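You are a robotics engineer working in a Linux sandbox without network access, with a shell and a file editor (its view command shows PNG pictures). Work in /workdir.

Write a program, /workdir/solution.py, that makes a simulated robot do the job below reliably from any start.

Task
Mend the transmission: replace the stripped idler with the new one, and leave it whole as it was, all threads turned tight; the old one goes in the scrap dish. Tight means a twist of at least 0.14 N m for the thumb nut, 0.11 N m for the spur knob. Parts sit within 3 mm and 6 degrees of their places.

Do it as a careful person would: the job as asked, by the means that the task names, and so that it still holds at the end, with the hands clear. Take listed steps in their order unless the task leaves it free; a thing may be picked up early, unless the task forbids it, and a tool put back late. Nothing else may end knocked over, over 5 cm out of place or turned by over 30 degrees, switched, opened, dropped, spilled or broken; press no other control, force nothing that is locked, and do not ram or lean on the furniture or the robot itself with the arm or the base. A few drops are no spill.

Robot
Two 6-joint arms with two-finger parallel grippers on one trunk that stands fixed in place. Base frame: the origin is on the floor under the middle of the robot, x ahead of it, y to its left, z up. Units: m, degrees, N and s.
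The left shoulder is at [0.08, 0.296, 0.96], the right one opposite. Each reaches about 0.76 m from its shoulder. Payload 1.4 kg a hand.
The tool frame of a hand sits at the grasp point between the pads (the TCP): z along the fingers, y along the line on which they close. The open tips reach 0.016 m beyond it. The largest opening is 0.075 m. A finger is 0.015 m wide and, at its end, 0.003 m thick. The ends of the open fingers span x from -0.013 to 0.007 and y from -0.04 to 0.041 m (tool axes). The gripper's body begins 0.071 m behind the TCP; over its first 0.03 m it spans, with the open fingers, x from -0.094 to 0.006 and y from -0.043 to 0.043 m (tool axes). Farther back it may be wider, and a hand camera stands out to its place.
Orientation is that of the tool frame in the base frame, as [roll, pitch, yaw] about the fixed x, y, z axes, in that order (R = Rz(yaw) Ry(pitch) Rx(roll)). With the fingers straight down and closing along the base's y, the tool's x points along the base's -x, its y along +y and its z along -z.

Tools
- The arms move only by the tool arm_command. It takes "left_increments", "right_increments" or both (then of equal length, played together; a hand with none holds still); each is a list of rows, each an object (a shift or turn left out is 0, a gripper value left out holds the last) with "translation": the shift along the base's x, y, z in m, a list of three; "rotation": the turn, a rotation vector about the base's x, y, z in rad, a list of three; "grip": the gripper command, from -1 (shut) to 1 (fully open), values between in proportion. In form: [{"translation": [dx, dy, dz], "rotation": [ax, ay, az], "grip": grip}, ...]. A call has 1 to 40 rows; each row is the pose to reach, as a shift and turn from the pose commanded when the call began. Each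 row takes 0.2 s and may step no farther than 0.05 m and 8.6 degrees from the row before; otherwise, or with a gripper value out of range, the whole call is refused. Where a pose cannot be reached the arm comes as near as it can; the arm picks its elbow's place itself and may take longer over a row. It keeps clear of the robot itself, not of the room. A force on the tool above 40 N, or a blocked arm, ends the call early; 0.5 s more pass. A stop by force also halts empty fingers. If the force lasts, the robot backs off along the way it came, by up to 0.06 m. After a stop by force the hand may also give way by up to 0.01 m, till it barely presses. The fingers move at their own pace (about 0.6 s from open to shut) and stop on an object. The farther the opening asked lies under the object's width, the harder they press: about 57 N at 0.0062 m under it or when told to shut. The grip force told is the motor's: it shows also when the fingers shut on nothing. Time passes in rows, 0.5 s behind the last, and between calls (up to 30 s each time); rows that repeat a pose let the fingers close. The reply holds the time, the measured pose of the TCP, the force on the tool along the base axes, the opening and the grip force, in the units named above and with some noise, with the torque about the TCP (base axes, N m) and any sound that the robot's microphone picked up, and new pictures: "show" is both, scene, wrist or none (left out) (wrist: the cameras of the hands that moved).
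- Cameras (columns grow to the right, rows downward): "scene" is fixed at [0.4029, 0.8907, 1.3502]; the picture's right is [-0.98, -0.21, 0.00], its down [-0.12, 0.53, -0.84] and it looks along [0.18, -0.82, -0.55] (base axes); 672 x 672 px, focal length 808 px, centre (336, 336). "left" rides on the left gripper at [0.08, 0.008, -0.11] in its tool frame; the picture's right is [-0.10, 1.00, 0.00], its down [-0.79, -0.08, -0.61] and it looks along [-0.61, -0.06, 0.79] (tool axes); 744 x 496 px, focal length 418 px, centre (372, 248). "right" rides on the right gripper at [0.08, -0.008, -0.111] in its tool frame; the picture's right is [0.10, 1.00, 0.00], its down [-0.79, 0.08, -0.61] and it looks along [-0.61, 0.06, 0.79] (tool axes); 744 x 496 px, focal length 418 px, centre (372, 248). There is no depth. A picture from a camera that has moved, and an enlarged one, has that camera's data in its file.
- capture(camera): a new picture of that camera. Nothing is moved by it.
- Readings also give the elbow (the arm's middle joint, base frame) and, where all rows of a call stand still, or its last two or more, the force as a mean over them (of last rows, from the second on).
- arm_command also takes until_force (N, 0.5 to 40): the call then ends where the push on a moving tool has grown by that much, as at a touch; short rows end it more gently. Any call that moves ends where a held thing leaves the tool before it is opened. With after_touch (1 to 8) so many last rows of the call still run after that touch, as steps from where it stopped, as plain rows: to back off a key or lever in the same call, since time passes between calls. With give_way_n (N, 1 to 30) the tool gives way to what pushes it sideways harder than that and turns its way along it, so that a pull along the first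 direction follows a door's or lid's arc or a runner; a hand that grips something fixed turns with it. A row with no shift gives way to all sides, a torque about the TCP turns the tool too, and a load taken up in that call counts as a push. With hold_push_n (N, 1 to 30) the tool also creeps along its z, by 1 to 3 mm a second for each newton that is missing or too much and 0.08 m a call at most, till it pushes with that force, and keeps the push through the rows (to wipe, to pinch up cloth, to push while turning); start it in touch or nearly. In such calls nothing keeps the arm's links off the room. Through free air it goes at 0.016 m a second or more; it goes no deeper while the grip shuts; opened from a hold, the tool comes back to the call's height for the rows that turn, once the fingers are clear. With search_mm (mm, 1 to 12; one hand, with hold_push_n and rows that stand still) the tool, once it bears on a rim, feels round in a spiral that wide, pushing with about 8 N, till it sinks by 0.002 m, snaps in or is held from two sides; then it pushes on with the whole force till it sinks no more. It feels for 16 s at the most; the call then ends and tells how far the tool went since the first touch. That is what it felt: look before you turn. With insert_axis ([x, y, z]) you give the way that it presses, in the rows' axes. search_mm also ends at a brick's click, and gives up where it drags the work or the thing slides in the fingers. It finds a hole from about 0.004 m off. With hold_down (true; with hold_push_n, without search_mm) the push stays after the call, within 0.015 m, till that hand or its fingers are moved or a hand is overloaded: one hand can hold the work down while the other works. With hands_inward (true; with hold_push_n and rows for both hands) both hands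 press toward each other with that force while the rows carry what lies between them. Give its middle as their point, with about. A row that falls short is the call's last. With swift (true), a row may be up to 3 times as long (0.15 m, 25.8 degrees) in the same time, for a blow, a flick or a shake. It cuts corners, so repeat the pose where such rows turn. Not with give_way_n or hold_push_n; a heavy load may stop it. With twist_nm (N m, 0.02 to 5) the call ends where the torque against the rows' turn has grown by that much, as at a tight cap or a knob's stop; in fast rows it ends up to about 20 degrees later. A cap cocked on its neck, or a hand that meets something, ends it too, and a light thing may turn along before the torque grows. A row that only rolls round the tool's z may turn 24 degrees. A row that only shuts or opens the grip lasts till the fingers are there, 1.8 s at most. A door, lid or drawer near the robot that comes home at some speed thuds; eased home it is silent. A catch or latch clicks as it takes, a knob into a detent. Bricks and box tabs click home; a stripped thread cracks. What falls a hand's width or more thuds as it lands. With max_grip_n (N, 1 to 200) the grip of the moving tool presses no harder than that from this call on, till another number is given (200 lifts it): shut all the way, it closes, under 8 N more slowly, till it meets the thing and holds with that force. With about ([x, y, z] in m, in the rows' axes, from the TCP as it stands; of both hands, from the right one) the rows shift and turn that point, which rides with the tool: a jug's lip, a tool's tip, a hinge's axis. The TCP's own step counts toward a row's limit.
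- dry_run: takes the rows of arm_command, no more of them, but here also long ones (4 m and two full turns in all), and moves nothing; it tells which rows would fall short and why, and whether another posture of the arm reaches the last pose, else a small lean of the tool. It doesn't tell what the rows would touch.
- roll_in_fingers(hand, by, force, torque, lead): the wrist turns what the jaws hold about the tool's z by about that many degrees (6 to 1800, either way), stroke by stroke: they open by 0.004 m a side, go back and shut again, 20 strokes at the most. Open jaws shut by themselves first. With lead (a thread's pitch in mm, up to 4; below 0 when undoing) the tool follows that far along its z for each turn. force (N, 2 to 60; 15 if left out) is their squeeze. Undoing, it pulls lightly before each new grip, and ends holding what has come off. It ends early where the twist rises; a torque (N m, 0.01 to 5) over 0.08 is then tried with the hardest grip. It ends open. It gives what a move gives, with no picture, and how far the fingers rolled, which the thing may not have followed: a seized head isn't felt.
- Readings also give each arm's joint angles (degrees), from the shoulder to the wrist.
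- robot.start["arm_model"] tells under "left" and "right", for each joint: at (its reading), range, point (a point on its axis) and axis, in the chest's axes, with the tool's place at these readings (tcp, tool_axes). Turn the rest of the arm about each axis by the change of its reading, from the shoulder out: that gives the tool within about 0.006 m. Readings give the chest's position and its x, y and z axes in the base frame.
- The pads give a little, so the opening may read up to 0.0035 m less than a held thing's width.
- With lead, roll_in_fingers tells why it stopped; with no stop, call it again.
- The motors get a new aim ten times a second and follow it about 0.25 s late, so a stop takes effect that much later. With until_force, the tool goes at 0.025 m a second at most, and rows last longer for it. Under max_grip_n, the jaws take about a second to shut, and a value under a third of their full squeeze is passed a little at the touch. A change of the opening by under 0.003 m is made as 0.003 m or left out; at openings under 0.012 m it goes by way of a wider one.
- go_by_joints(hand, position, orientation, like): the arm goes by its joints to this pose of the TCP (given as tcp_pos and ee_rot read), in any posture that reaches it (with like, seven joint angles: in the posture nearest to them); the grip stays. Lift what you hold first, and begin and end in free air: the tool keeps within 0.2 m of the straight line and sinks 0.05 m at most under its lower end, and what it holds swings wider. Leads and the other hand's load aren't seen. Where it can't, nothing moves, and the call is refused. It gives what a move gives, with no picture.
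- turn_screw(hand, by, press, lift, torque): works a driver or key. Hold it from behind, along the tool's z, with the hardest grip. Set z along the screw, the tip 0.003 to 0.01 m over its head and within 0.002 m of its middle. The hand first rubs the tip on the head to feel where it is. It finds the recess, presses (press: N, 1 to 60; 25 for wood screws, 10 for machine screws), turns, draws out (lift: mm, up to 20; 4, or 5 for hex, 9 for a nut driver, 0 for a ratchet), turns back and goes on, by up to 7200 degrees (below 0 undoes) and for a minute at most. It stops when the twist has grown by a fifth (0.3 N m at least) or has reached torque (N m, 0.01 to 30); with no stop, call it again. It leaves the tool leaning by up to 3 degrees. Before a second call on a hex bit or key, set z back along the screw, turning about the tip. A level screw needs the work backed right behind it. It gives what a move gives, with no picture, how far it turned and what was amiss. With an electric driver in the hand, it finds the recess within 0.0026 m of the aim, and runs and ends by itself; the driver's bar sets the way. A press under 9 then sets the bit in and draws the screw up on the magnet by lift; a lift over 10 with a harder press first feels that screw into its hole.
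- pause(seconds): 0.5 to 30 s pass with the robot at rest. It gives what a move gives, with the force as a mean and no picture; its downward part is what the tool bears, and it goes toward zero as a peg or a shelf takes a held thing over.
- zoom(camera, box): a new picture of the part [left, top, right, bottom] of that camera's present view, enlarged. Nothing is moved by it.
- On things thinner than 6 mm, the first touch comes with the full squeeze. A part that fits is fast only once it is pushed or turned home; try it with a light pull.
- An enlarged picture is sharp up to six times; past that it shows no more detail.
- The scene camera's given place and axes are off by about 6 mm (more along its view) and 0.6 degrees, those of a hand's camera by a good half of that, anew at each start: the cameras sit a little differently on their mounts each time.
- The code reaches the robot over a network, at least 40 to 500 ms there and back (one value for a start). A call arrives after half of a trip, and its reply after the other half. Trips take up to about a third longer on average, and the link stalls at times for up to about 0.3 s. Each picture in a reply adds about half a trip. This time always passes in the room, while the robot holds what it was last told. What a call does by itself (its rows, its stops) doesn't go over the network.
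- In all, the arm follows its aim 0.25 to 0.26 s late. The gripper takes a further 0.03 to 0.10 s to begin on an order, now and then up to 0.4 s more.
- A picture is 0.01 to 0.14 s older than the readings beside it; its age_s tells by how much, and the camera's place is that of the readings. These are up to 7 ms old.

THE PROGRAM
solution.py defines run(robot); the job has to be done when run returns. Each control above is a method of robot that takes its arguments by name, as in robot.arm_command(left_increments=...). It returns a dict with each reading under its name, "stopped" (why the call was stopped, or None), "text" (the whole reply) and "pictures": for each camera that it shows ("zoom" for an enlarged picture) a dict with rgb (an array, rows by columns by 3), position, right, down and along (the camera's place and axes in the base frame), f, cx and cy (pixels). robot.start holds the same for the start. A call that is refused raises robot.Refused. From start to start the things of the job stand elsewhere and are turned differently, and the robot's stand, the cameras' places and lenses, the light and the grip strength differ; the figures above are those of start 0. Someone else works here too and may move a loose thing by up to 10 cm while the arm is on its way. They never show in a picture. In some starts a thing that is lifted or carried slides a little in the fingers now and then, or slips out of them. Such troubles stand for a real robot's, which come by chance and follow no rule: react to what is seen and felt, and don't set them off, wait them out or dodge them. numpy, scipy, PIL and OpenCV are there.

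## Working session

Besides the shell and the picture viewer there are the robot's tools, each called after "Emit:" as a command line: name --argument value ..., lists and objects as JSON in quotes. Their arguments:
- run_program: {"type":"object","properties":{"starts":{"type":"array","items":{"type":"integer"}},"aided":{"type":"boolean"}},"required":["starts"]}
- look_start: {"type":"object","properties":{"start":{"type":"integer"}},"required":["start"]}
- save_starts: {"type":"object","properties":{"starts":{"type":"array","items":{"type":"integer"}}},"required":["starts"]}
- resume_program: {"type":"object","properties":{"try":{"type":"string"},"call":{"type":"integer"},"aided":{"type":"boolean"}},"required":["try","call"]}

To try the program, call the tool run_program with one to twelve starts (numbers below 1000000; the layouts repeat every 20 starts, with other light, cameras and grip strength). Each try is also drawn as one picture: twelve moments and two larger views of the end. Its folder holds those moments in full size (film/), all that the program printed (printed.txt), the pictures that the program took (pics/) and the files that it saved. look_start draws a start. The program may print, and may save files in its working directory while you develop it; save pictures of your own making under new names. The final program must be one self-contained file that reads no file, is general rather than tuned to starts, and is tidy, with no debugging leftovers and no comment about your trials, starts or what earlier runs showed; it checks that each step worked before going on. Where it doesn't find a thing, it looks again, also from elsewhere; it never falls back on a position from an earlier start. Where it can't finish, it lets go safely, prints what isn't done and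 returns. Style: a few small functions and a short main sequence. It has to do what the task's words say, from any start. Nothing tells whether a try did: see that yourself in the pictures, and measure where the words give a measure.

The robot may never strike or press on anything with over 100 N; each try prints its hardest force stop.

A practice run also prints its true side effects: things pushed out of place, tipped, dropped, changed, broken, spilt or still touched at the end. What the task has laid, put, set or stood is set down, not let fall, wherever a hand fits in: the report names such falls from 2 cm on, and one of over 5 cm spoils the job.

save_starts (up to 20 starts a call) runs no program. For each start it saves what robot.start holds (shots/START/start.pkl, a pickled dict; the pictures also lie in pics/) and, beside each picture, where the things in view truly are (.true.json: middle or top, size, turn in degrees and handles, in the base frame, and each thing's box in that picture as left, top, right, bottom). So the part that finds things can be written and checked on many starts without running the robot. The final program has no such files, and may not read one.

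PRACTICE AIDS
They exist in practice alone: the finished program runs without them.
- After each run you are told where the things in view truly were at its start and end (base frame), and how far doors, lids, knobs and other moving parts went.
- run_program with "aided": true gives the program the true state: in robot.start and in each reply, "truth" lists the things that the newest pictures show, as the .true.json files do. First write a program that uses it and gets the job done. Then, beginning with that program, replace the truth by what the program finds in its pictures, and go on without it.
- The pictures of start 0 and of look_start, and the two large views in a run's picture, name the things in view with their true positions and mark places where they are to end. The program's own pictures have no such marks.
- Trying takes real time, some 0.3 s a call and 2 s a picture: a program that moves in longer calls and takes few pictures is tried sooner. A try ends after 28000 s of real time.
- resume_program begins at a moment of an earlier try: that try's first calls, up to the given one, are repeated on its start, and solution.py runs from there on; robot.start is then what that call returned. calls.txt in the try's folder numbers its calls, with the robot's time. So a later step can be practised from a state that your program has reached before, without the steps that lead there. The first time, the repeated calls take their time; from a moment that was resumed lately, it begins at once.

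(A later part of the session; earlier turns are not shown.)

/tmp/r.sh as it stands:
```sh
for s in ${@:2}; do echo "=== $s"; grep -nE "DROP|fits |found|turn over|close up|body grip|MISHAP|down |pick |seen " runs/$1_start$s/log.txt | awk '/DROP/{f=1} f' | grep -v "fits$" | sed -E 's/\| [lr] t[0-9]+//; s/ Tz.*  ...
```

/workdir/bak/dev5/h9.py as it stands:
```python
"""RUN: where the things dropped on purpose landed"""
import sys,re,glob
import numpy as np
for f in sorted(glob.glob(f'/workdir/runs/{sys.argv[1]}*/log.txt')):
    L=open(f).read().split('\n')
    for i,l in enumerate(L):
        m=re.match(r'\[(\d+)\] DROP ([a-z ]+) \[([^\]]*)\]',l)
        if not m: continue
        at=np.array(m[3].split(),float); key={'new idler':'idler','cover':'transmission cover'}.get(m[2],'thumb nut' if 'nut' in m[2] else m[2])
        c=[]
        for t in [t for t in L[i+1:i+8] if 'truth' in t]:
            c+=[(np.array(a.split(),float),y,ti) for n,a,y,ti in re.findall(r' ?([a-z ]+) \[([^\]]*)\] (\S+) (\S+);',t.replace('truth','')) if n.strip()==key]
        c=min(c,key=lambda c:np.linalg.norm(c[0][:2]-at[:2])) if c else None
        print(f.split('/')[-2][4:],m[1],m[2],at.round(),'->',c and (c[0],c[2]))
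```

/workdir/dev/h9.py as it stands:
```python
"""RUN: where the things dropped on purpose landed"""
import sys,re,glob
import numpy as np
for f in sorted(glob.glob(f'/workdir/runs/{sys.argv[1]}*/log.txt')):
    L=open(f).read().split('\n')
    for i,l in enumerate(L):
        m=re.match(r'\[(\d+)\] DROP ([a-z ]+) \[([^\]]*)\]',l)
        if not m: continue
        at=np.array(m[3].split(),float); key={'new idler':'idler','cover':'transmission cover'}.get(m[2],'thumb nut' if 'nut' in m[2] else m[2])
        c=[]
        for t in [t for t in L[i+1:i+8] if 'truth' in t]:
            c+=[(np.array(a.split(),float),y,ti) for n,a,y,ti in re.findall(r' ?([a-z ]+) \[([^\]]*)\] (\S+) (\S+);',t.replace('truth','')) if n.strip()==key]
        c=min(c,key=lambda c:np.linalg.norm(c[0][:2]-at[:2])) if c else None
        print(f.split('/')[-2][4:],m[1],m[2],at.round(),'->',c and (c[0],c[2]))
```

Emit:
run_program --starts '[60,61,62,63,64,65,66,67,68,69,70,71]' --aided true

```text
start 60: the program ran to its end; ended at 1011 s after 571 calls; force stops 0; side effects: trans cover is still touched; picture: runs/040_start60/film.png
truly, at the start (base frame, m): idler middle [0.559, 0.036, 0.749], turned 127.0 degrees; transmission cover middle [0.56, 0.202, 0.775], turned -90.0 degrees; spur gear middle [0.56, 0.232, 0.796], turned -90.0 degrees; thumb nut middle [0.56, 0.272, 0.793], turned -90.0 degrees; thumb nut middle [0.56, 0.132, 0.793], turned -90.0 degrees; spur knob middle [0.56, 0.232, 0.81], turned -90.0 degrees; gear scrap top [0.528, -0.086, 0.744], turned -138.0 degrees; scrap dish middle [0.528, -0.086, 0.752], turned -138.0 degrees
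truly, at the end (base frame, m): top gear middle [0.56, 0.232, 0.78], turned -90.0 degrees; output gear middle [0.56, 0.173, 0.771], turned -90.0 degrees; idler middle [0.56, 0.209, 0.771], turned 51.0 degrees; transmission cover middle [0.455, 0.434, 0.773], turned -2.0 degrees; spur gear middle [0.457, 0.192, 0.747], turned -45.0 degrees; thumb nut middle [0.441, 0.297, 0.747], turned -16.0 degrees; thumb nut middle [0.395, 0.208, 0.747], turned -106.0 degrees; spur knob middle [0.456, 0.253, 0.747], turned -15.0 degrees; stripped idler middle [0.531, -0.086, 0.753], turned -49.0 degrees; gear scrap top [0.529, -0.086, 0.744], turned -138.0 degrees; leaflet middle [0.771, 0.297, 0.873], turned -103.0 degrees
[337] MISHAP drop 
[361] MISHAP? not made out in hand right thumb nut
[550] MISHAP the left arm stopped in row 5 (left hand): the held thing left the tool; the commanded 
IndexError: list index out of range
FAILED at step 11

start 61: the program ran to its end; ended at 818 s after 390 calls; force stops 0; side effects: none; picture: runs/040_start61/film.png
truly, at the start (base frame, m): idler middle [0.286, 0.04, 0.749], turned -134.0 degrees; transmission cover middle [0.41, 0.102, 0.775], turned -90.0 degrees; spur gear middle [0.41, 0.132, 0.796], turned -90.0 degrees; thumb nut middle [0.41, 0.172, 0.793], turned -90.0 degrees; thumb nut middle [0.41, 0.032, 0.793], turned -90.0 degrees; spur knob middle [0.41, 0.132, 0.81], turned -90.0 degrees; gear scrap top [0.442, -0.207, 0.744], turned -76.0 degrees; scrap dish middle [0.442, -0.207, 0.752], turned -76.0 degrees; leaflet middle [0.712, 0.115, 0.873], turned -74.0 degrees
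truly, at the end (base frame, m): top gear middle [0.41, 0.132, 0.78], turned -90.0 degrees; idler middle [0.284, 0.04, 0.749], turned -135.0 degrees; transmission cover middle [0.411, 0.103, 0.775], turned -90.0 degrees; spur gear middle [0.305, 0.205, 0.747], turned -45.0 degrees; thumb nut middle [0.261, 0.136, 0.747], turned -61.0 degrees; thumb nut middle [0.243, 0.192, 0.75], turned -51.0 degrees; spur knob middle [0.306, 0.152, 0.747], turned -150.0 degrees; gear scrap top [0.442, -0.207, 0.744], turned -76.0 degrees; scrap dish middle [0.442, -0.207, 0.752], turned -76.0 degrees
[255] MISHAP drop 
[273] MISHAP? not made out in hand right thumb nut
[298] MISHAP? not made out in hand right thumb nut
[315] MISHAP the right thumb nut does not show from close by 
[327] MISHAP the right thumb nut does not show from close by 
[384] MISHAP the right thumb nut was not found 
FAILED at step 7

start 62: the program ran to its end; ended at 279 s after 179 calls; force stops 0; side effects: none; picture: runs/040_start62/film.png
truly, at the start (base frame, m): idler middle [0.333, -0.038, 0.749], turned -23.0 degrees; transmission cover middle [0.51, 0.102, 0.775], turned -90.0 degrees; spur gear middle [0.51, 0.132, 0.796], turned -90.0 degrees; thumb nut middle [0.51, 0.172, 0.793], turned -90.0 degrees; thumb nut middle [0.51, 0.032, 0.793], turned -90.0 degrees; spur knob middle [0.51, 0.132, 0.81], turned -90.0 degrees; gear scrap top [0.525, -0.21, 0.744], turned -91.0 degrees; scrap dish middle [0.525, -0.21, 0.752], turned -91.0 degrees
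truly, at the end (base frame, m): top gear middle [0.51, 0.132, 0.78], turned -89.0 degrees; idler middle [0.333, -0.038, 0.749], turned -23.0 degrees; transmission cover middle [0.51, 0.102, 0.775], turned -90.0 degrees; spur gear middle [0.382, 0.217, 0.747], turned 180.0 degrees; thumb nut middle [0.51, 0.172, 0.793], turned -90.0 degrees; thumb nut middle [0.51, 0.032, 0.793], turned -90.0 degrees; spur knob middle [0.407, 0.15, 0.747], turned -150.0 degrees; gear scrap top [0.525, -0.21, 0.744], turned -91.0 degrees; scrap dish middle [0.525, -0.21, 0.752], turned -91.0 degrees
[139] MISHAP drop 
[152] MISHAP the spur gear lies upside down, and is too flat to be turned over 
[163] MISHAP the spur gear lies upside down, and is too flat to be turned over 
[173] MISHAP the spur gear lies upside down, and is too flat to be turned over 
FAILED at step 5

start 63: the program ran to its end; ended at 1729 s after 872 calls; force stops 0; side effects: none; picture: runs/040_start63/film.png
truly, at the start (base frame, m): idler middle [0.337, 0.302, 0.749], turned -113.0 degrees; transmission cover middle [0.51, 0.202, 0.775], turned -90.0 degrees; spur gear middle [0.51, 0.232, 0.796], turned -90.0 degrees; thumb nut middle [0.51, 0.272, 0.793], turned -90.0 degrees; thumb nut middle [0.51, 0.132, 0.793], turned -90.0 degrees; spur knob middle [0.51, 0.232, 0.81], turned -90.0 degrees; gear scrap top [0.498, -0.032, 0.744], turned 52.0 degrees; scrap dish middle [0.498, -0.032, 0.752], turned 52.0 degrees
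truly, at the end (base frame, m): transmission cover middle [0.511, 0.202, 0.775], turned -90.0 degrees; spur gear middle [0.51, 0.233, 0.796], turned -88.0 degrees; thumb nut middle [0.51, 0.272, 0.793], turned -122.0 degrees; thumb nut middle [0.51, 0.132, 0.793], turned -38.0 degrees; spur knob middle [0.51, 0.232, 0.81], turned -8.0 degrees; stripped idler middle [0.501, -0.033, 0.753], turned -33.0 degrees; gear scrap top [0.498, -0.032, 0.744], turned 52.0 degrees
[212] text: heard: thud
[213] MISHAP drop 
[238] MISHAP? not made out in hand left thumb nut
[426] MISHAP drop

start 64: the program ran to its end; ended at 1877 s after 879 calls; force stops 0; side effects: none; picture: runs/040_start64/film.png
truly, at the start (base frame, m): idler middle [0.442, -0.056, 0.749], turned 21.0 degrees; transmission cover middle [0.41, 0.102, 0.775], turned -90.0 degrees; spur gear middle [0.41, 0.132, 0.796], turned -90.0 degrees; thumb nut middle [0.41, 0.172, 0.793], turned -90.0 degrees; thumb nut middle [0.41, 0.032, 0.793], turned -90.0 degrees; spur knob middle [0.41, 0.132, 0.81], turned -90.0 degrees; gear scrap top [0.579, -0.105, 0.744], turned -120.0 degrees; scrap dish middle [0.579, -0.105, 0.752], turned -120.0 degrees; leaflet middle [0.68, 0.212, 0.873], turned -84.0 degrees
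truly, at the end (base frame, m): transmission cover middle [0.41, 0.102, 0.775], turned -90.0 degrees; spur gear middle [0.41, 0.132, 0.796], turned -89.0 degrees; thumb nut middle [0.41, 0.172, 0.793], turned -32.0 degrees; thumb nut middle [0.41, 0.032, 0.793], turned -37.0 degrees; spur knob middle [0.41, 0.132, 0.81], turned -135.0 degrees; stripped idler middle [0.589, -0.105, 0.753], turned -112.0 degrees; gear scrap top [0.58, -0.105, 0.744], turned -120.0 degrees
[387] text: right hand out of reach, approached as far as the arm can: row 2 (row 2: the arm can't t
[387] MISHAP the right arm fell short 
[574] MISHAP drop 
[730] MISHAP drop 
[758] MISHAP? not made out in hand spur knob

start 65: the program ran to its end; ended at 1717 s after 759 calls; force stops 0; side effects: none; picture: runs/040_start65/film.png
truly, at the start (base frame, m): idler middle [0.53, 0.12, 0.749], turned -153.0 degrees; transmission cover middle [0.46, 0.252, 0.775], turned -90.0 degrees; spur gear middle [0.46, 0.282, 0.796], turned -90.0 degrees; thumb nut middle [0.46, 0.322, 0.793], turned -90.0 degrees; thumb nut middle [0.46, 0.182, 0.793], turned -90.0 degrees; spur knob middle [0.46, 0.282, 0.81], turned -90.0 degrees; gear scrap top [0.54, -0.082, 0.744], turned -63.0 degrees; scrap dish middle [0.54, -0.082, 0.752], turned -63.0 degrees; leaflet middle [0.718, 0.314, 0.873], turned -81.0 degrees
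truly, at the end (base frame, m): transmission cover middle [0.46, 0.252, 0.775], turned -90.0 degrees; spur gear middle [0.459, 0.282, 0.796], turned -88.0 degrees; thumb nut middle [0.46, 0.322, 0.793], turned -37.0 degrees; thumb nut middle [0.46, 0.182, 0.793], turned -35.0 degrees; spur knob middle [0.46, 0.282, 0.81], turned -9.0 degrees; stripped idler middle [0.547, -0.078, 0.753], turned -47.0 degrees; gear scrap top [0.54, -0.082, 0.744], turned -63.0 degrees

start 66: the program ran to its end; ended at 1821 s after 816 calls; force stops 0; side effects: none; picture: runs/040_start66/film.png
truly, at the start (base frame, m): idler middle [0.305, -0.043, 0.749], turned -52.0 degrees; transmission cover middle [0.41, 0.102, 0.775], turned -90.0 degrees; spur gear middle [0.41, 0.132, 0.796], turned -90.0 degrees; thumb nut middle [0.41, 0.172, 0.793], turned -90.0 degrees; thumb nut middle [0.41, 0.032, 0.793], turned -90.0 degrees; spur knob middle [0.41, 0.132, 0.81], turned -90.0 degrees; gear scrap top [0.469, -0.237, 0.744], turned -57.0 degrees; leaflet middle [0.615, 0.226, 0.873], turned -88.0 degrees; scrap dish middle [0.469, -0.237, 0.752], turned -57.0 degrees
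truly, at the end (base frame, m): transmission cover middle [0.409, 0.103, 0.775], turned -90.0 degrees; spur gear middle [0.41, 0.132, 0.796], turned -89.0 degrees; thumb nut middle [0.41, 0.172, 0.793], turned -38.0 degrees; thumb nut middle [0.41, 0.032, 0.793], turned -167.0 degrees; spur knob middle [0.41, 0.132, 0.81], turned -7.0 degrees; stripped idler middle [0.475, -0.24, 0.753], turned -65.0 degrees; gear scrap top [0.47, -0.237, 0.744], turned -57.0 degrees; scrap dish middle [0.47, -0.237, 0.752], turned -57.0 degrees; leaflet middle [0.615, 0.226, 0.873], turned -88.0 degrees

start 67: the program ran to its end; ended at 1753 s after 749 calls; force stops 0; side effects: none; picture: runs/040_start67/film.png
truly, at the start (base frame, m): idler middle [0.324, -0.003, 0.749], turned 34.0 degrees; transmission cover middle [0.36, 0.152, 0.775], turned -90.0 degrees; spur gear middle [0.36, 0.182, 0.796], turned -90.0 degrees; thumb nut middle [0.36, 0.222, 0.793], turned -90.0 degrees; thumb nut middle [0.36, 0.082, 0.793], turned -90.0 degrees; spur knob middle [0.36, 0.182, 0.81], turned -90.0 degrees; gear scrap top [0.462, -0.045, 0.744], turned -99.0 degrees; scrap dish middle [0.462, -0.045, 0.752], turned -99.0 degrees; leaflet middle [0.639, 0.171, 0.873], turned -87.0 degrees
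truly, at the end (base frame, m): transmission cover middle [0.36, 0.152, 0.775], turned -90.0 degrees; spur gear middle [0.359, 0.182, 0.796], turned -87.0 degrees; thumb nut middle [0.36, 0.222, 0.793], turned -34.0 degrees; thumb nut middle [0.36, 0.082, 0.793], turned -170.0 degrees; spur knob middle [0.36, 0.182, 0.81], turned -147.0 degrees; stripped idler middle [0.465, -0.049, 0.753], turned -35.0 degrees; gear scrap top [0.462, -0.045, 0.744], turned -99.0 degrees
[188] MISHAP drop

start 68: the program ran to its end; ended at 1774 s after 793 calls; force stops 0; side effects: none; picture: runs/040_start68/film.png
truly, at the start (base frame, m): idler middle [0.283, 0.011, 0.749], turned 175.0 degrees; transmission cover middle [0.41, 0.202, 0.775], turned -90.0 degrees; spur gear middle [0.41, 0.232, 0.796], turned -90.0 degrees; thumb nut middle [0.41, 0.272, 0.793], turned -90.0 degrees; thumb nut middle [0.41, 0.132, 0.793], turned -90.0 degrees; spur knob middle [0.41, 0.232, 0.81], turned -90.0 degrees; gear scrap top [0.4, 0.007, 0.744], turned -24.0 degrees; scrap dish middle [0.4, 0.007, 0.752], turned -24.0 degrees; leaflet middle [0.627, 0.219, 0.873], turned -85.0 degrees
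truly, at the end (base frame, m): transmission cover middle [0.41, 0.202, 0.775], turned -90.0 degrees; spur gear middle [0.409, 0.232, 0.796], turned -88.0 degrees; thumb nut middle [0.41, 0.272, 0.793], turned -37.0 degrees; thumb nut middle [0.41, 0.132, 0.793], turned -168.0 degrees; spur knob middle [0.41, 0.232, 0.81], turned -180.0 degrees; stripped idler middle [0.402, 0.004, 0.753], turned -33.0 degrees; gear scrap top [0.401, 0.006, 0.744], turned -24.0 degrees; leaflet middle [0.627, 0.219, 0.873], turned -85.0 degrees
[92] MISHAP drop

start 69: the program ran to its end; ended at 1632 s after 813 calls; force stops 0; side effects: none; picture: runs/040_start69/film.png
truly, at the start (base frame, m): idler middle [0.394, 0.073, 0.749], turned -170.0 degrees; transmission cover middle [0.41, 0.202, 0.775], turned -90.0 degrees; spur gear middle [0.41, 0.232, 0.796], turned -90.0 degrees; thumb nut middle [0.41, 0.272, 0.793], turned -90.0 degrees; thumb nut middle [0.41, 0.132, 0.793], turned -90.0 degrees; spur knob middle [0.41, 0.232, 0.81], turned -90.0 degrees; gear scrap top [0.357, -0.076, 0.744], turned 175.0 degrees; scrap dish middle [0.357, -0.076, 0.752], turned 175.0 degrees; leaflet middle [0.653, 0.194, 0.873], turned -89.0 degrees
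truly, at the end (base frame, m): transmission cover middle [0.411, 0.202, 0.775], turned -90.0 degrees; spur gear middle [0.41, 0.232, 0.796], turned -28.0 degrees; thumb nut middle [0.41, 0.272, 0.793], turned -34.0 degrees; thumb nut middle [0.41, 0.132, 0.793], turned -19.0 degrees; spur knob middle [0.41, 0.232, 0.81], turned -29.0 degrees; stripped idler middle [0.366, -0.079, 0.753], turned -70.0 degrees; gear scrap top [0.357, -0.076, 0.744], turned 175.0 degrees; scrap dish middle [0.357, -0.076, 0.752], turned 175.0 degrees
[97] MISHAP drop 
[352] MISHAP drop

start 70: the program ran to its end; ended at 915 s after 507 calls; force stops 0; side effects: none; picture: runs/040_start70/film.png
truly, at the start (base frame, m): idler middle [0.545, -0.096, 0.749], turned -59.0 degrees; transmission cover middle [0.51, 0.052, 0.775], turned -90.0 degrees; spur gear middle [0.51, 0.082, 0.796], turned -90.0 degrees; thumb nut middle [0.51, 0.122, 0.793], turned -90.0 degrees; spur knob middle [0.51, 0.082, 0.81], turned -90.0 degrees; gear scrap top [0.534, -0.265, 0.744], turned -66.0 degrees; scrap dish middle [0.534, -0.265, 0.752], turned -66.0 degrees
truly, at the end (base frame, m): top gear middle [0.51, 0.082, 0.78], turned -90.0 degrees; idler middle [0.545, -0.096, 0.749], turned -59.0 degrees; transmission cover middle [0.511, 0.052, 0.775], turned -90.0 degrees; spur gear middle [0.389, 0.039, 0.747], turned -121.0 degrees; thumb nut middle [0.36, 0.118, 0.747], turned -17.0 degrees; thumb nut middle [0.372, 0.163, 0.75], turned -95.0 degrees; spur knob middle [0.405, 0.101, 0.747], turned -150.0 degrees; gear scrap top [0.534, -0.265, 0.744], turned -66.0 degrees; scrap dish middle [0.534, -0.265, 0.752], turned -66.0 degrees
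[122] MISHAP the left arm stopped in row 9 (left hand): the held thing left the tool; the commanded 
[371] MISHAP drop 
[383] MISHAP the right thumb nut does not show from close by 
[435] MISHAP? not made out in hand right thumb nut
[468] MISHAP? not made out in hand right thumb nut
[488] MISHAP the right thumb nut does not show from close by 
[501] MISHAP the right thumb nut does not show from close by 
FAILED at step 7

start 71: the program ran to its end; ended at 966 s after 561 calls; force stops 0; side effects: none; picture: runs/040_start71/film.png
truly, at the start (base frame, m): idler middle [0.611, -0.004, 0.749], turned -132.0 degrees; transmission cover middle [0.56, 0.152, 0.775], turned -90.0 degrees; spur gear middle [0.56, 0.182, 0.796], turned -90.0 degrees; thumb nut middle [0.56, 0.222, 0.793], turned -90.0 degrees; thumb nut middle [0.56, 0.082, 0.793], turned -90.0 degrees; spur knob middle [0.56, 0.182, 0.81], turned -90.0 degrees; gear scrap top [0.502, -0.125, 0.744], turned -103.0 degrees; scrap dish middle [0.502, -0.125, 0.752], turned -103.0 degrees
truly, at the end (base frame, m): top gear middle [0.372, 0.145, 0.748], turned -49.0 degrees; output gear middle [0.56, 0.123, 0.771], turned -90.0 degrees; idler middle [0.669, 0.038, 0.749], turned -132.0 degrees; transmission cover middle [0.456, 0.368, 0.75], turned 0.0 degrees; spur gear middle [0.456, 0.186, 0.747], turned -45.0 degrees; thumb nut middle [0.413, 0.233, 0.747], turned -4.0 degrees; thumb nut middle [0.398, 0.189, 0.747], turned -92.0 degrees; spur knob middle [0.457, 0.246, 0.747], turned -131.0 degrees; stripped idler middle [0.507, -0.124, 0.753], turned -50.0 degrees; gear scrap top [0.502, -0.125, 0.744], turned -103.0 degrees; scrap dish middle [0.502, -0.125, 0.752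], turned -103.0 degrees
[110] text: heard: thud
[111] MISHAP drop 
[456] MISHAP the new idler is out of reach 
[480] MISHAP the new idler is not in the fingers 
[500] MISHAP the left arm stopped in row 7 (left hand): the held thing left the tool; the commanded 
[522] MISHAP? not made out in hand new idler
[555] MISHAP the new idler does not show from close by 
FAILED at step 10
```

```bash
cd /workdir; tail -40 runs/040_start60/log.txt | cut -c1-260; echo ======; awk '/== step 10/{f=1} f' runs/040_start71/log.txt | grep -v "^\[[0-9]*\] #" | cut -c1-260 | head -70
```

```text
[550] MISHAP the left arm stopped in row 5 (left hand): the held thing left the tool; the commanded pose is now the measured one | l t990 pads [-92.6 186.5 105.8] lag [0. 0. 0.] -0.0 F [-6.1 -0.9  0.1] Tz -0.09 w 14.7 sq 0.0
   truth top gear [ 0. 30. 40.] -90.0 0; output gear [  0. -29.  31.] -90.0 0; idler [ 0.  7. 31.] 51.0 0; transmission cover [-100.  234.   10.] -2.0 0; thumb nut [-119.   95.    7.] -16.0 0; thumb nut [-165.    6.    7.] -106.0 0; spur knob [-104.   51.    7
[555] == recovered
[557] #85 n19 f418 share 0.97 d [-5.6  0.8 -4.4] [ 0.4  0.3 -0.1]
[558] #86 n2 f418 share 0.66 d [ -3.3   1.9 -18.1] [1.2 0.9 1.3]
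[559] #87 n2 f418 share 0.11 d [-18.3  19.4  -8.1] [-10.    3.5  -2.5]
[559] fits
[561] #88 n19 f418 share 0.97 d [0.2 1.7 0.7] [0.1 0.  0.2]
[562] #89 n2 f418 share 0.60 d [ -2.9   1.4 -17.1] [0.5 3.8 2.6]
[563] #90 n2 f418 share 0.22 d [-16.9  33.2   3.3] [-16.   -2.7  -7.2]
[563] fits [-94.8 234.3  10.8] 1 97;
[563] found cover [-99.8 234.3   0.5] 87.9 0.9 err [0.2 0.5 1. ] yaw -2.0 tilt 0
[563] pick cover left 25 -2.1
[565] #91 n2 f418 share 0.99 d [-0.9  1.  -0.8] [0.2 0.3 0. ]
[565] seen cover [-1.   1.1 -0.8  0.2  0.3  0. ] err [-0.8  1.3 -0.3] yaw -2.0 tilt 0
[570] grip cover | l t1010 pads [-101.7  235.1   10.7] lag [0.3 0.  0.5] 0.0 F [ 0.2 -0.1  0.9] Tz 0.01 w 54.5 sq 45.0
[571] == holding cover
Traceback (most recent call last):
  File "solution.py", line 1505, in run
    try: _run(s)
         ~~~~^^^
  File "solution.py", line 1396, in run
    if not attempt(bench, step, *things):
           ~~~~~~~^^^^^^^^^^^^^^^^^^^^^^
  File "solution.py", line 1434, in attempt
    return _attempt(bench, step, *things, tries=tries)
  File "solution.py", line 1362, in attempt
    step(bench, *things)
    ~~~~^^^^^^^^^^^^^^^^
  File "solution.py", line 1336, in refit
    put_on(bench, part)
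    ~~~~~~^^^^^^^^^^^^^
  File "solution.py", line 1294, in put_on
    travel(arm, over(0.085))
                ~~~~^^^^^^^
  File "solution.py", line 1293, in over
    return carrying(arm, shifted(home, (0, aside, height - home[2, 3])), yaws[len(yaws) // 2], part.period)
                                                                         ~~~~^^^^^^^^^^^^^^^^
IndexError: list index out of range
FAILED at step 11
======
[450] == step 10
[450] pick new idler left 40 -15.0
[456] found new idler [ 107.8 -114.3    0. ] 0.0 0.0 err [-1.2 -0.3  0.5] yaw -132.0 tilt 0
Trouble: the new idler is out of reach
[456] MISHAP the new idler is out of reach | l t830 pads [ -71.  -113.6  142.4] lag [ 4.4  0.4 -2. ] -0.3 F [ 1.4 -0.2  0.7] Tz -0.02 w 21.6 sq 0.0
   truth top gear [ 0. 30. 40.] -90.0 0; output gear [  0. -29.  31.] -90.0 0; idler [ 109. -114.    9.] -132.0 0; transmission cover [-104.  216.   10.] 0.0 0; spur gear [-104.   34.    7.] -45.0 0; thumb nut [-147.   81.    7.] -4.0 0; thumb nut [-162.   36.
[461] == recovered
[464] fits
[468] fits [-16.7  30.9  67.2] 84 25; [-16.6  34.7  68.2] 91 21;
[468] found new idler [-18.3  26.2  66.7] 152.9 83.8 err [-124.3  149.2   58.7] yaw -132.0 tilt 0
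[468] turn over new idler left -20 20 20
[470] close up [-23.8  30.6  65.7] 87.7 27.0 err [-131.7  148.9   56.8] yaw -132.0 tilt 0
[479] body grip | l t863 pads [-25.   30.   62.2] lag [-0.5  0.3  2.3] 0.2 F [-2.4  0.9  1.2] Tz -0.05 w 0.0 sq 38.8
Trouble: the new idler is not in the fingers
[480] MISHAP the new idler is not in the fingers | l t865 pads [-25.2  30.3 123.8] lag [-0.6  0.5 -6.2] 0.1 F [-3.7  0.6 -1.4] Tz 0.03 w 0.0 sq 38.7
   truth top gear [ 0. 30. 40.] -90.0 0; output gear [  0. -29.  31.] -90.0 0; idler [ 109. -114.    9.] -132.0 0; transmission cover [-104.  216.   10.] 0.0 0; spur gear [-104.   34.    7.] -45.0 0; thumb nut [-147.   81.    7.] -4.0 0; thumb nut [-162.   36.
[485] == recovered
[492] fits [-17.5  33.7  62.9] 89 26; [-13.8  40.   63.9] 125 25; [-11.5  40.9  67.6] 90 24; [-16.5  38.3  63.4] 98 24; [  99.7 -108.5   15. ] 98 24;
[492] found new idler [-19.5  29.1  62.8] 162.1 88.9 err [-124.7  151.8   54. ] yaw -132.0 tilt 0
[492] turn over new idler left -20 20 20
[494] close up [-16.6  32.7  56.6] 87.1 22.7 err [-123.8  150.9   47.8] yaw -132.0 tilt 0
[499] body grip | l t887 pads [-15.6  32.7  58. ] lag [1.6 1.3 4.4] 0.1 F [ 0.7  0.1 -0.2] Tz -0.04 w 3.9 sq 55.2
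[500] STOPPED stopped in row 7 (left hand): the held thing left the tool; the commanded pose is now the measured one
Trouble: the left arm stopped in row 7 (left hand): the held thing left the tool; the commanded pose is now the measured one
[500] MISHAP the left arm stopped in row 7 (left hand): the held thing left the tool; the commanded pose is now the measured one | l t889 pads [-11.8  31.4 128.1] lag [0. 0. 0.] -0.0 F [-0.3  1.4 -0.5] Tz 0.00 w 0.0 sq 42.3
   truth top gear [ 0. 30. 40.] -90.0 0; output gear [  0. -29.  31.] -90.0 0; idler [ 109. -114.    9.] -132.0 0; transmission cover [-104.  216.   10.] 0.0 0; spur gear [-104.   34.    7.] -45.0 0; thumb nut [-147.   81.    7.] -4.0 0; thumb nut [-162.   36.
[505] == recovered
[509] fits [-7.7 12.4 47.9] 85 18;
[509] found new idler [-5.8  7.8 47.5] -146.3 85.5 err [-118.6  130.5   39.3] yaw -132.0 tilt 0
[509] turn over new idler left -70 40 -30
[511] close up [-7.5  7.8 49.1] 79.2 29.9 err [-118.1  125.9   40.9] yaw -132.0 tilt 0
[519] body grip | l t908 pads [ 3.4 10.4 50.3] lag [11.9  3.2  6.6] 0.5 F [ 1.9  0.1 -0.3] Tz 0.02 w 8.1 sq 55.1
[522] MISHAP? not made out in hand new idler
[523] park new idler [-180.  -10.    0.] 45.0 37.0
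[529] down new idler [-180.4  -12.7    7.7] [13.1  8.9  8.4  7.6  7.2] | l t922 pads [-187.6   -4.    13.8] lag [-0.4 -2.5  4.9] 0.4 F [ 0.4 -0.3  1.1] Tz 0.06 w 8.1 sq 54.9
[541] fits
[549] fits
[553] fits [-194.8  -11.7   15.6] 129 19;
[553] found new idler [-191.2  -10.3   18.7] 121.0 129.2 err [-307.   101.     3.7] yaw -132.0 tilt 0
[553] turn over new idler left 20 40 -30
Trouble: the new idler does not show from close by
[555] MISHAP the new idler does not show from close by | l t958 pads [-194.5  -11.9   56.1] lag [ 0.3 -0.2  0.5] -0.1 F [-0.8  1.8  3. ] Tz -0.02 w 43.9 sq 0.0
   truth top gear [-188.   -7.    8.] -49.0 94; output gear [  0. -29.  31.] -90.0 0; idler [ 109. -114.    9.] -132.0 0; transmission cover [-104.  216.   10.] 0.0 0; spur gear [-104.   34.    7.] -45.0 0; thumb nut [-147.   81.    7.] -4.0 0; thumb nut [-162
Not done: fit the new idler, fit the cover, fit the left thumb nut, fit the right thumb nut, fit the spur gear, fit the spur knob
FAILED at step 10
```

View /workdir/runs/040_start71/film.png

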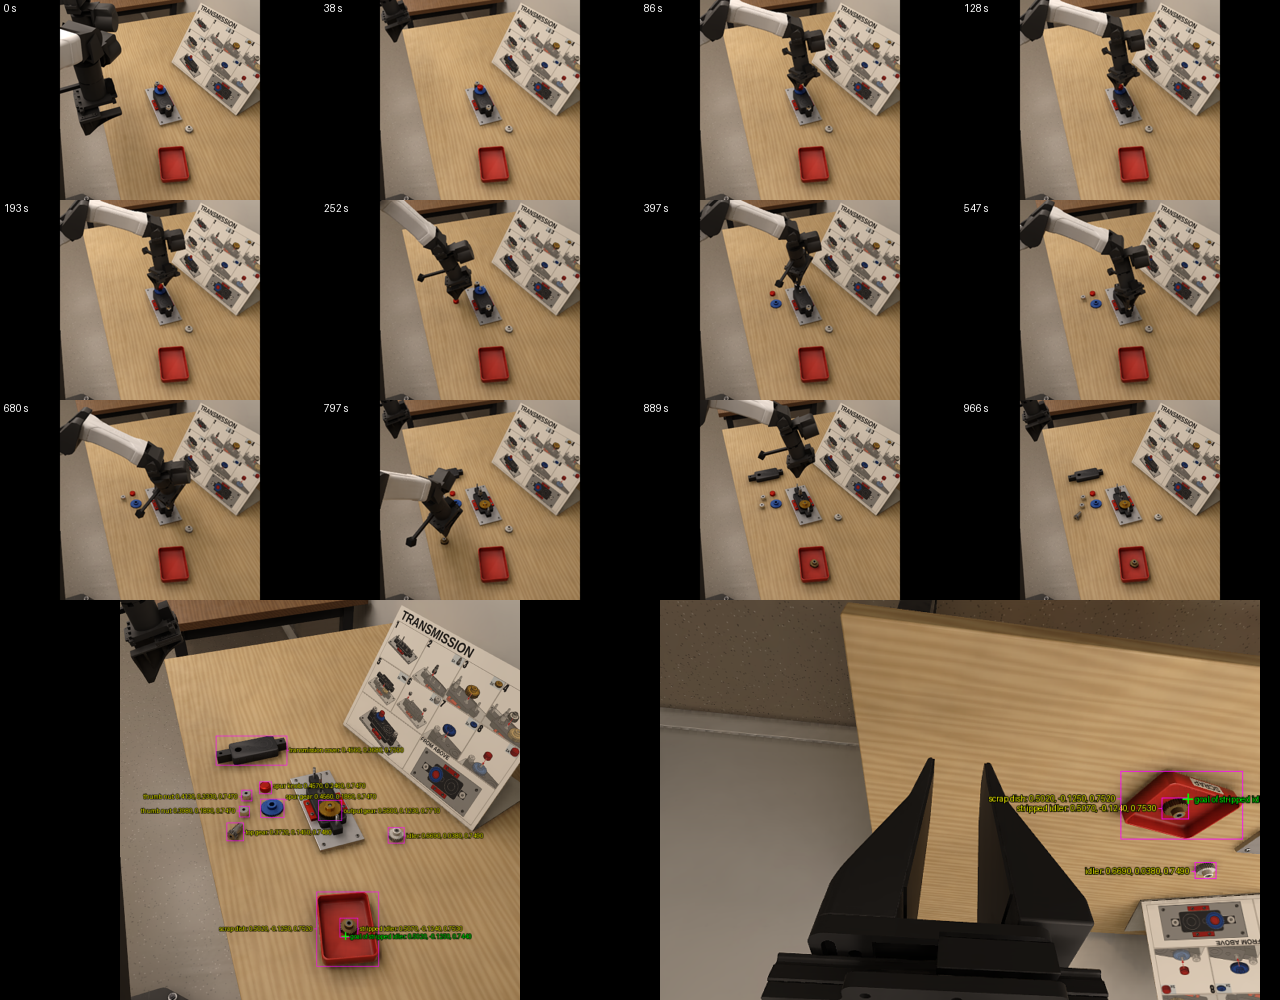

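```bash
cd /workdir; N=40 bash /tmp/r.sh 040 61 70; python3 dev/h9.py 040; cat dev/dbg.py; cat dev/h16.py
```

```text
=== 61
119:[253] DROP right thumb nut [ -7.6 -63.7 90.7]
122:[255] MISHAP drop pads [ -7.7 -64.6 107.3] lag [-0.5 1.1 2.3] 0.1 F [-1.2 1.7 0. ] w 0.0 sq 37.9
128:[264] fits [-102.6 -75.2 10.3] 97 24; [-100.4 -73.9 10.6] 86 23; [-100.9 -74.4 9.6] 90 20; [-99.2 -70.8 10.7] 81 19; [-103.4 -73.1 10.3] 82 18;
129:[264] found right thumb nut [-99.5 -66.2 11.5] 150.5 97.3 err [ 1.1 -0.2 0.6] yaw 67.0 tilt 90
130:[264] turn over right thumb nut left -20 10 20
132:[266] close up [-102.6 -77.8 9.8] 87.3 21.7 err [ 1.3 -2.9 -0.3] yaw 67.0 tilt 90
133:[270] body grip pads [-102.1 -78.2 8.7] lag [ 0.5 -0.4 1.7] 0.1 F [ 1.8 -0.7 1.8] w 18.5 sq 52.9
135:[273] MISHAP? not made out in hand right thumb nut
138:[282] down right thumb nut [-103.8 -10.3 0.6] [14.5 9.9 6.1 2.4 0.5 0.4 0.3] pads [-103.3 -10.8 9.2] lag [ 1.1 -0.3 5.2] 0.0 F [-0.9 1. 3. ] w 18.5 sq 52.8
143:[289] fits [-102.4 -9.5 10.1] 88 35; [-102.5 -9.3 10.3] 89 33; [-100.8 -10.9 6.2] 177 28; [-104.4 -9.1 11.1] 15 24; [-104.8 -8.9 11.9] 17 23;
144:[289] found right thumb nut [-110.8 -4.9 9.8] 55.5 88.2 err [ 0.8 -0.5 0.1] yaw 63.0 tilt 90
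145:[289] turn over right thumb nut left -30 -10 40
147:[291] close up [-101.5 -12.2 2.1] 77.1 34.0 err [ 1.6 -3.3 -8.4] yaw 63.0 tilt 90
148:[295] body grip pads [-101.1 -12.4 9.9] lag [ 0.4 -0.3 2.9] -0.1 F [-1.3 0.4 0.8] w 18.5 sq 52.8
150:[298] MISHAP? not made out in hand right thumb nut
153:[306] down right thumb nut [-164.1 77.4 -3. ] [12.7 7.7 4.2 0.4 -1.7 -3. ] pads [-165.4 83.3 13.9] lag [ 0.9 -2.1 1.9] 0.4 F [-1.3 1.1 4.9] w 18.3 sq 52.9
158:[313] fits [-164.2 91.7 8. ] 167 19;
159:[313] found right thumb nut [-164.5 89.6 17.4] 177.1 167.1 err [2.7 1.3 0.1] yaw -51.0 tilt 50
160:[313] turn over right thumb nut left 80 -30 40
163:[315] MISHAP the right thumb nut does not show from close by pads [-162.7 91.4 50. ] lag [ 1.6 -0.4 -0. ] -0.4 F [-0.2 0.5 1.7] w 33.2 sq 0.1
170:[325] fits [-160.9 91.9 10.4] 85 21; [-166.9 91.2 9.9] 91 21;
171:[325] found right thumb nut [-170.3 90.1 9.7] 98.7 85.5 err [4.1 1.5 0.3] yaw -51.0 tilt 50
172:[325] turn over right thumb nut left 10 -20 40
175:[327] MISHAP the right thumb nut does not show from close by pads [-159.8 92.1 52.3] lag [1. 0.2 1.9] -0.4 F [-2.3 1.2 2.5] w 35.2 sq 0.1
224:Trouble: the right thumb nut was not found
225:[384] MISHAP the right thumb nut was not found pads [ 48.8 -420.7 177. ] lag [-0.6 1.9 1.2] 0.3 F [-2.5 -0.2 0.4] w 75.0 sq 0.1
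=== 70
156:[369] DROP right thumb nut [-42.1 4.2 93.5]
159:[371] MISHAP drop pads [-39.7 4.4 106. ] lag [0.2 0.1 1. ] 0.1 F [ 0. -0.9 0.1] w 0.0 sq 46.1
166:[381] fits [-9.2 28. 64.6] 87 22;
167:[381] found right thumb nut [-10.2 37.6 64.1] 6.4 86.9 err [140.6 -35.9 57.5] yaw -17.0 tilt 0
168:[381] turn over right thumb nut left 10 20 20
171:[383] MISHAP the right thumb nut does not show from close by pads [ -9.2 25.9 106.9] lag [-0.1 -2. 2.2] -0.6 F [ 4.7 -2.2 0.4] w 35.1 sq 0.1
210:[425] fits [-216.8 11.1 6. ] 179 45; [-217.6 12.3 6.5] 173 43; [-218.8 14.1 10.4] 7 29; [-219. 14.9 9.8] 86 20; [-218.7 14. 11.4] 69 19;
211:[425] found right thumb nut [-216.6 11.1 15.6] -176.7 178.7 err [ 2.3 -1.9 1.1] yaw -107.0 tilt 180
212:[425] turn over right thumb nut left 0 -30 40
214:[427] close up [-220.6 14.4 4.7] 178.7 70.0 err [-1.5 1.4 -0.2] yaw -107.0 tilt 180
215:[432] body grip pads [-221. 14.6 8.7] lag [-0.2 0.8 3.1] -0.3 F [ 0.2 -0.2 1.8] w 18.3 sq 47.3
217:[435] MISHAP? not made out in hand right thumb nut
220:[444] down right thumb nut [-89.9 93.8 -0.3] [13.5 9.1 6.5 2.2 -0.1 -0.5 -1.4] pads [-93.7 95. 11.3] lag [-0. -1.2 5.3] -0.1 F [-2.7 1.1 5.8] w 18.3 sq 46.1
226:[452] fits [-93.6 94.9 10.4] 95 48; [-93.1 95.1 10.1] 89 47; [-93. 95.2 10.1] 89 44; [-93. 94.9 9.9] 89 42; [-91. 94.2 6.1] 177 29;
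227:[452] found right thumb nut [-102.8 97.5 11.1] -155.5 94.7 err [ 1.4 -0.5 0.5] yaw -105.0 tilt 90
228:[452] turn over right thumb nut left -20 0 40
230:[454] close up [-94.8 96.8 7.4] 89.8 44.4 err [ 0.2 1.3 -2.6] yaw -105.0 tilt 90
231:[465] body grip pads [-94. 97.8 8.2] lag [ 0.2 -0.9 2.7] -0.2 F [-5.1 0.6 1.6] w 18.3 sq 46.9
233:[468] MISHAP? not made out in hand right thumb nut
236:[477] down right thumb nut [-133.2 109.9 -1. ] [13.3 9.9 4.7 0.9 -0.6 -0.9 -1.5] pads [-133.3 111.1 11.1] lag [1.6 0. 4.7] -0.2 F [-4.8 1.5 7.1] w 18.3 sq 46.7
243:[486] fits [-136.2 112.1 6.6] 174 25;
244:[486] found right thumb nut [-137.1 111.6 16.1] 178.7 174.1 err [ 1.6 1. -1.3] yaw -95.0 tilt 50
245:[486] turn over right thumb nut left 40 -30 40
248:[488] MISHAP the right thumb nut does not show from close by pads [-136.8 110.9 52.3] lag [-0.6 -1.3 2.3] -0.4 F [-5.2 0.4 1. ] w 33.1 sq 0.0
256:[499] fits [-136.4 113.3 6.9] 172 23;
257:[499] found right thumb nut [-137.2 112.3 16.5] -176.9 172.3 err [ 1.4 2.1 -1. ] yaw -95.0 tilt 50
258:[499] turn over right thumb nut left 50 -30 40
261:[501] MISHAP the right thumb nut does not show from close by pads [-135.6 112.8 51.9] lag [ 0.8 -0.6 1.9] -0.5 F [0.6 0.5 2.3] w 34.3 sq 0.1
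start60 335 right thumb nut [-10. -60.  84.] -> (array([  13., -138.,    7.]), '180')
start61 253 right thumb nut [ -8. -64.  91.] -> (array([-103.,  -73.,   10.]), '90')
start62 137 spur gear [-24.  46.  89.] -> (array([-128.,  115.,    7.]), '180')
start63 211 left thumb nut [-67.  84.  92.] -> (array([-77.,  58.,  10.]), '90')
start63 424 new idler [-154.   87.   87.] -> (array([-153.,   86.,    9.]), '0')
start64 572 right thumb nut [-75. -28.  95.] -> (array([-76., -28.,   7.]), '0')
start64 728 spur knob [-75.  43.  95.] -> (array([-83.,  29.,  12.]), '90')
start67 186 left thumb nut [-89.  96.  90.] -> (array([-90.,  96.,   7.]), '0')
start68 90 spur knob [-16.  34.  95.] -> (array([-92.,  22.,   7.]), '0')
start69 95 spur knob [-104.   52.   74.] -> (array([-98.,  52.,   7.]), '0')
start69 350 stripped idler [-19. -76.  85.] -> (array([-93., -78.,   9.]), '0')
start70 369 right thumb nut [-42.   4.  94.] -> (array([-150.,   66.,    7.]), '0')
start71 109 spur knob [-98.  47.  94.] -> (array([-100.,   47.,    7.]), '0')
import sys,pickle,types,json,glob
sys.path.insert(0,'/workdir'); sys.path.insert(0,'/workdir/dev')
from mont import mont
from pio import load
def trace(*a,**k): pass
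for _f in ('vis','things','arm','job'):
    try: exec(open(f'/workdir/dev/{_f}.py').read())
    except FileNotFoundError: pass
np.set_printoptions(precision=2,suppress=True,linewidth=200)
def pic_of(t):
    rgb=cv2.imdecode(t['png'],1)[...,::-1].copy(); f,c,P=t['cam']
    p=Picture(dict(rgb=rgb,f=f,cx=c[0]+.5,cy=c[1]+.5,right=P[:3,0],down=P[:3,1],along=P[:3,2],position=P[:3,3]))
    p.free=cv2.imdecode(t['free'],0); return p
def solids_of(t):
    out=[]
    for d in t['solids']: s=Prism.__new__(Prism); s.__dict__.update(d); s.sharp=d.get('sharp',d.get('seen',0)>0); out.append(s)
    return out
def overlay(pic,view,solids,ground=WOOD,k=1,crop=None,text=''):
    im=cv2.resize(pic.rgb[...,::-1],None,fx=k,fy=k,interpolation=cv2.INTER_CUBIC)
    im=(255*(im/255.)**0.7).astype(np.uint8)
    m=cv2.resize(pic.free,None,fx=k,fy=k)==0; im[m]=im[m]*0.7
    e=seen_edges(pic,view,solids,ground)
    if len(e):
        at,n,off,w=match(pic,view,e,3)
        for a,o,ww in zip(at,off,w):
            cv2.circle(im,tuple(np.round(((a+.5)*k-.5)*16).astype(int)),16,(0,255,0) if ww>.3 and abs(o)<1.5 else (255,0,255),-1,cv2.LINE_AA,4)
    if crop is not None: im=im[crop[1]*k:crop[3]*k,crop[0]*k:crop[2]*k].copy()
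    cv2.putText(im,text,(5,22),0,.7,(0,255,255),2)
    return im
def traces(run): return pickle.load(open(glob.glob(f'/workdir/runs/{run}*/trace.pkl')[0],'rb'))
def bench_of(run,call=None):
    marks=traces(run)[2]; R=pickle.loads([m for m in marks if call in (None,m[1])][-1][3])
    b=Bench.__new__(Bench); b.parts,b.dish=make_parts(),Dish('scrap dish'); things=[*b.parts,b.dish]
    for t,d in zip(things,R['things']): vars(t).update(d)
    b.arms=[]
    for d in R['arms']:
        a=Arm.__new__(Arm); vars(a).update(d); a.part=None if d['part'] is None else things[d['part']]; b.arms.append(a)
    b.left,b.right=b.arms; b.bare=R['bare']; b.active=b.arms[R['active']]
    return b
if __name__=='__main__':
    TR=traces(sys.argv[1])[0]
    ids=[int(a) for a in sys.argv[2:]]
    mont([overlay(pic_of(TR[i]),TR[i]['view'],solids_of(TR[i]),TR[i]['ground'],text=f"#{i} {TR[i]['share']:.2f}") for i in ids],'/tmp/m1.png',min(3,len(ids)) if len(ids)!=4 else 2,744 if len(ids)<=4 else 620)
from h14 import *
from multiprocessing import Pool
def fits_of(a):
    n,D=a; t=D['truth']; b=bench_from(D['views'][0]); arm=b.active; part=[p for p in b.parts if p.name==D['part']][0]
    if t is not None and t['c'][2]>0.08: return None
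    if n=='73.6': t=dict(c=np.array([-68,31,10])*MM,tilt=90)
    if n=='73.7': t=dict(c=np.array([-78,-62,21])*MM,tilt=13)
    pic=arm.look(); vis=t['c'][2]>-0.01 and pic.shows(pic.project(apply(inv(pic.pose),[t['c']])),12)[0]
    colours=pic.colours().astype(np.uint8); px=lambda p: pic.project(apply(inv(pic.pose),p)); out=[]
    rests=[spin(spin_of(part.place)+a)[:3,:3] for a in range(-90,90,15)] if part.oblong else RESTS
    for point in list(hints(b,pic,part)):
        guesses=[pose(pic.at_height(px(point),h),r)@pose(-part.middle) for h in (0.012,0.04) for r in rests]
        z=arm.look(apply(guesses[0],part.middle),8*part.radius)
        for other in b.parts:
            if other is not part and other.colour==part.colour and other.place is not None: hide(z,apply(other.place,other.corners))
        known=z.across(inv(z.pose),seen_edges(z,inv(z.pose),b.gearbox(),SHINY))[0]
        for place in guesses:
            for reach in (0.6,0.1): place,share=locate(z,part.solids,[place],(0.01,0.3),reach*part.radius,SHINY)
            if share<0.5: continue
            view=inv(z.pose)@place; e=seen_edges(z,view,part.solids,SHINY); at,nrm,off,w=match(z,view,e,3); good=(w>0.3)&(abs(off)<1.5)
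            near=np.zeros(len(at),bool) if not len(known) else (norm(at[:,None]-known,axis=2).min(1)<4)
            r=rested(b.solids(part,b.dish),z.pose[:3,3],part,place)
            m=np.zeros(colours.shape,np.uint8)
            for s in part.solids: cv2.fillConvexPoly(m,cv2.convexHull(px(apply(place,s.corners())).round().astype(np.int32)),1)
            ring=cv2.dilate(m,np.ones((9,9)))>cv2.dilate(m,np.ones((3,3))); free=arm.look().free>0 if 0 else True
            out.append(dict(place=place,rest=r,share=share,N=len(e),near=(good&near).sum(),fin=(colours[m>0]==part.colour).mean() if m.any() else 0,fout=(colours[ring]==part.colour).mean() if ring.any() else 0,
                 err=norm(apply(place if r is None else r,part.height/2*Z)-t['c'])*1e3,tilt=tilt_of(place)))
    return n,part.name,t,vis,out
if __name__=='__main__':
    with Pool(2) as p: R=[r for r in p.map(fits_of,DROPS,1) if r]
    pickle.dump(R,open('/tmp/fits.pkl','wb'))
```

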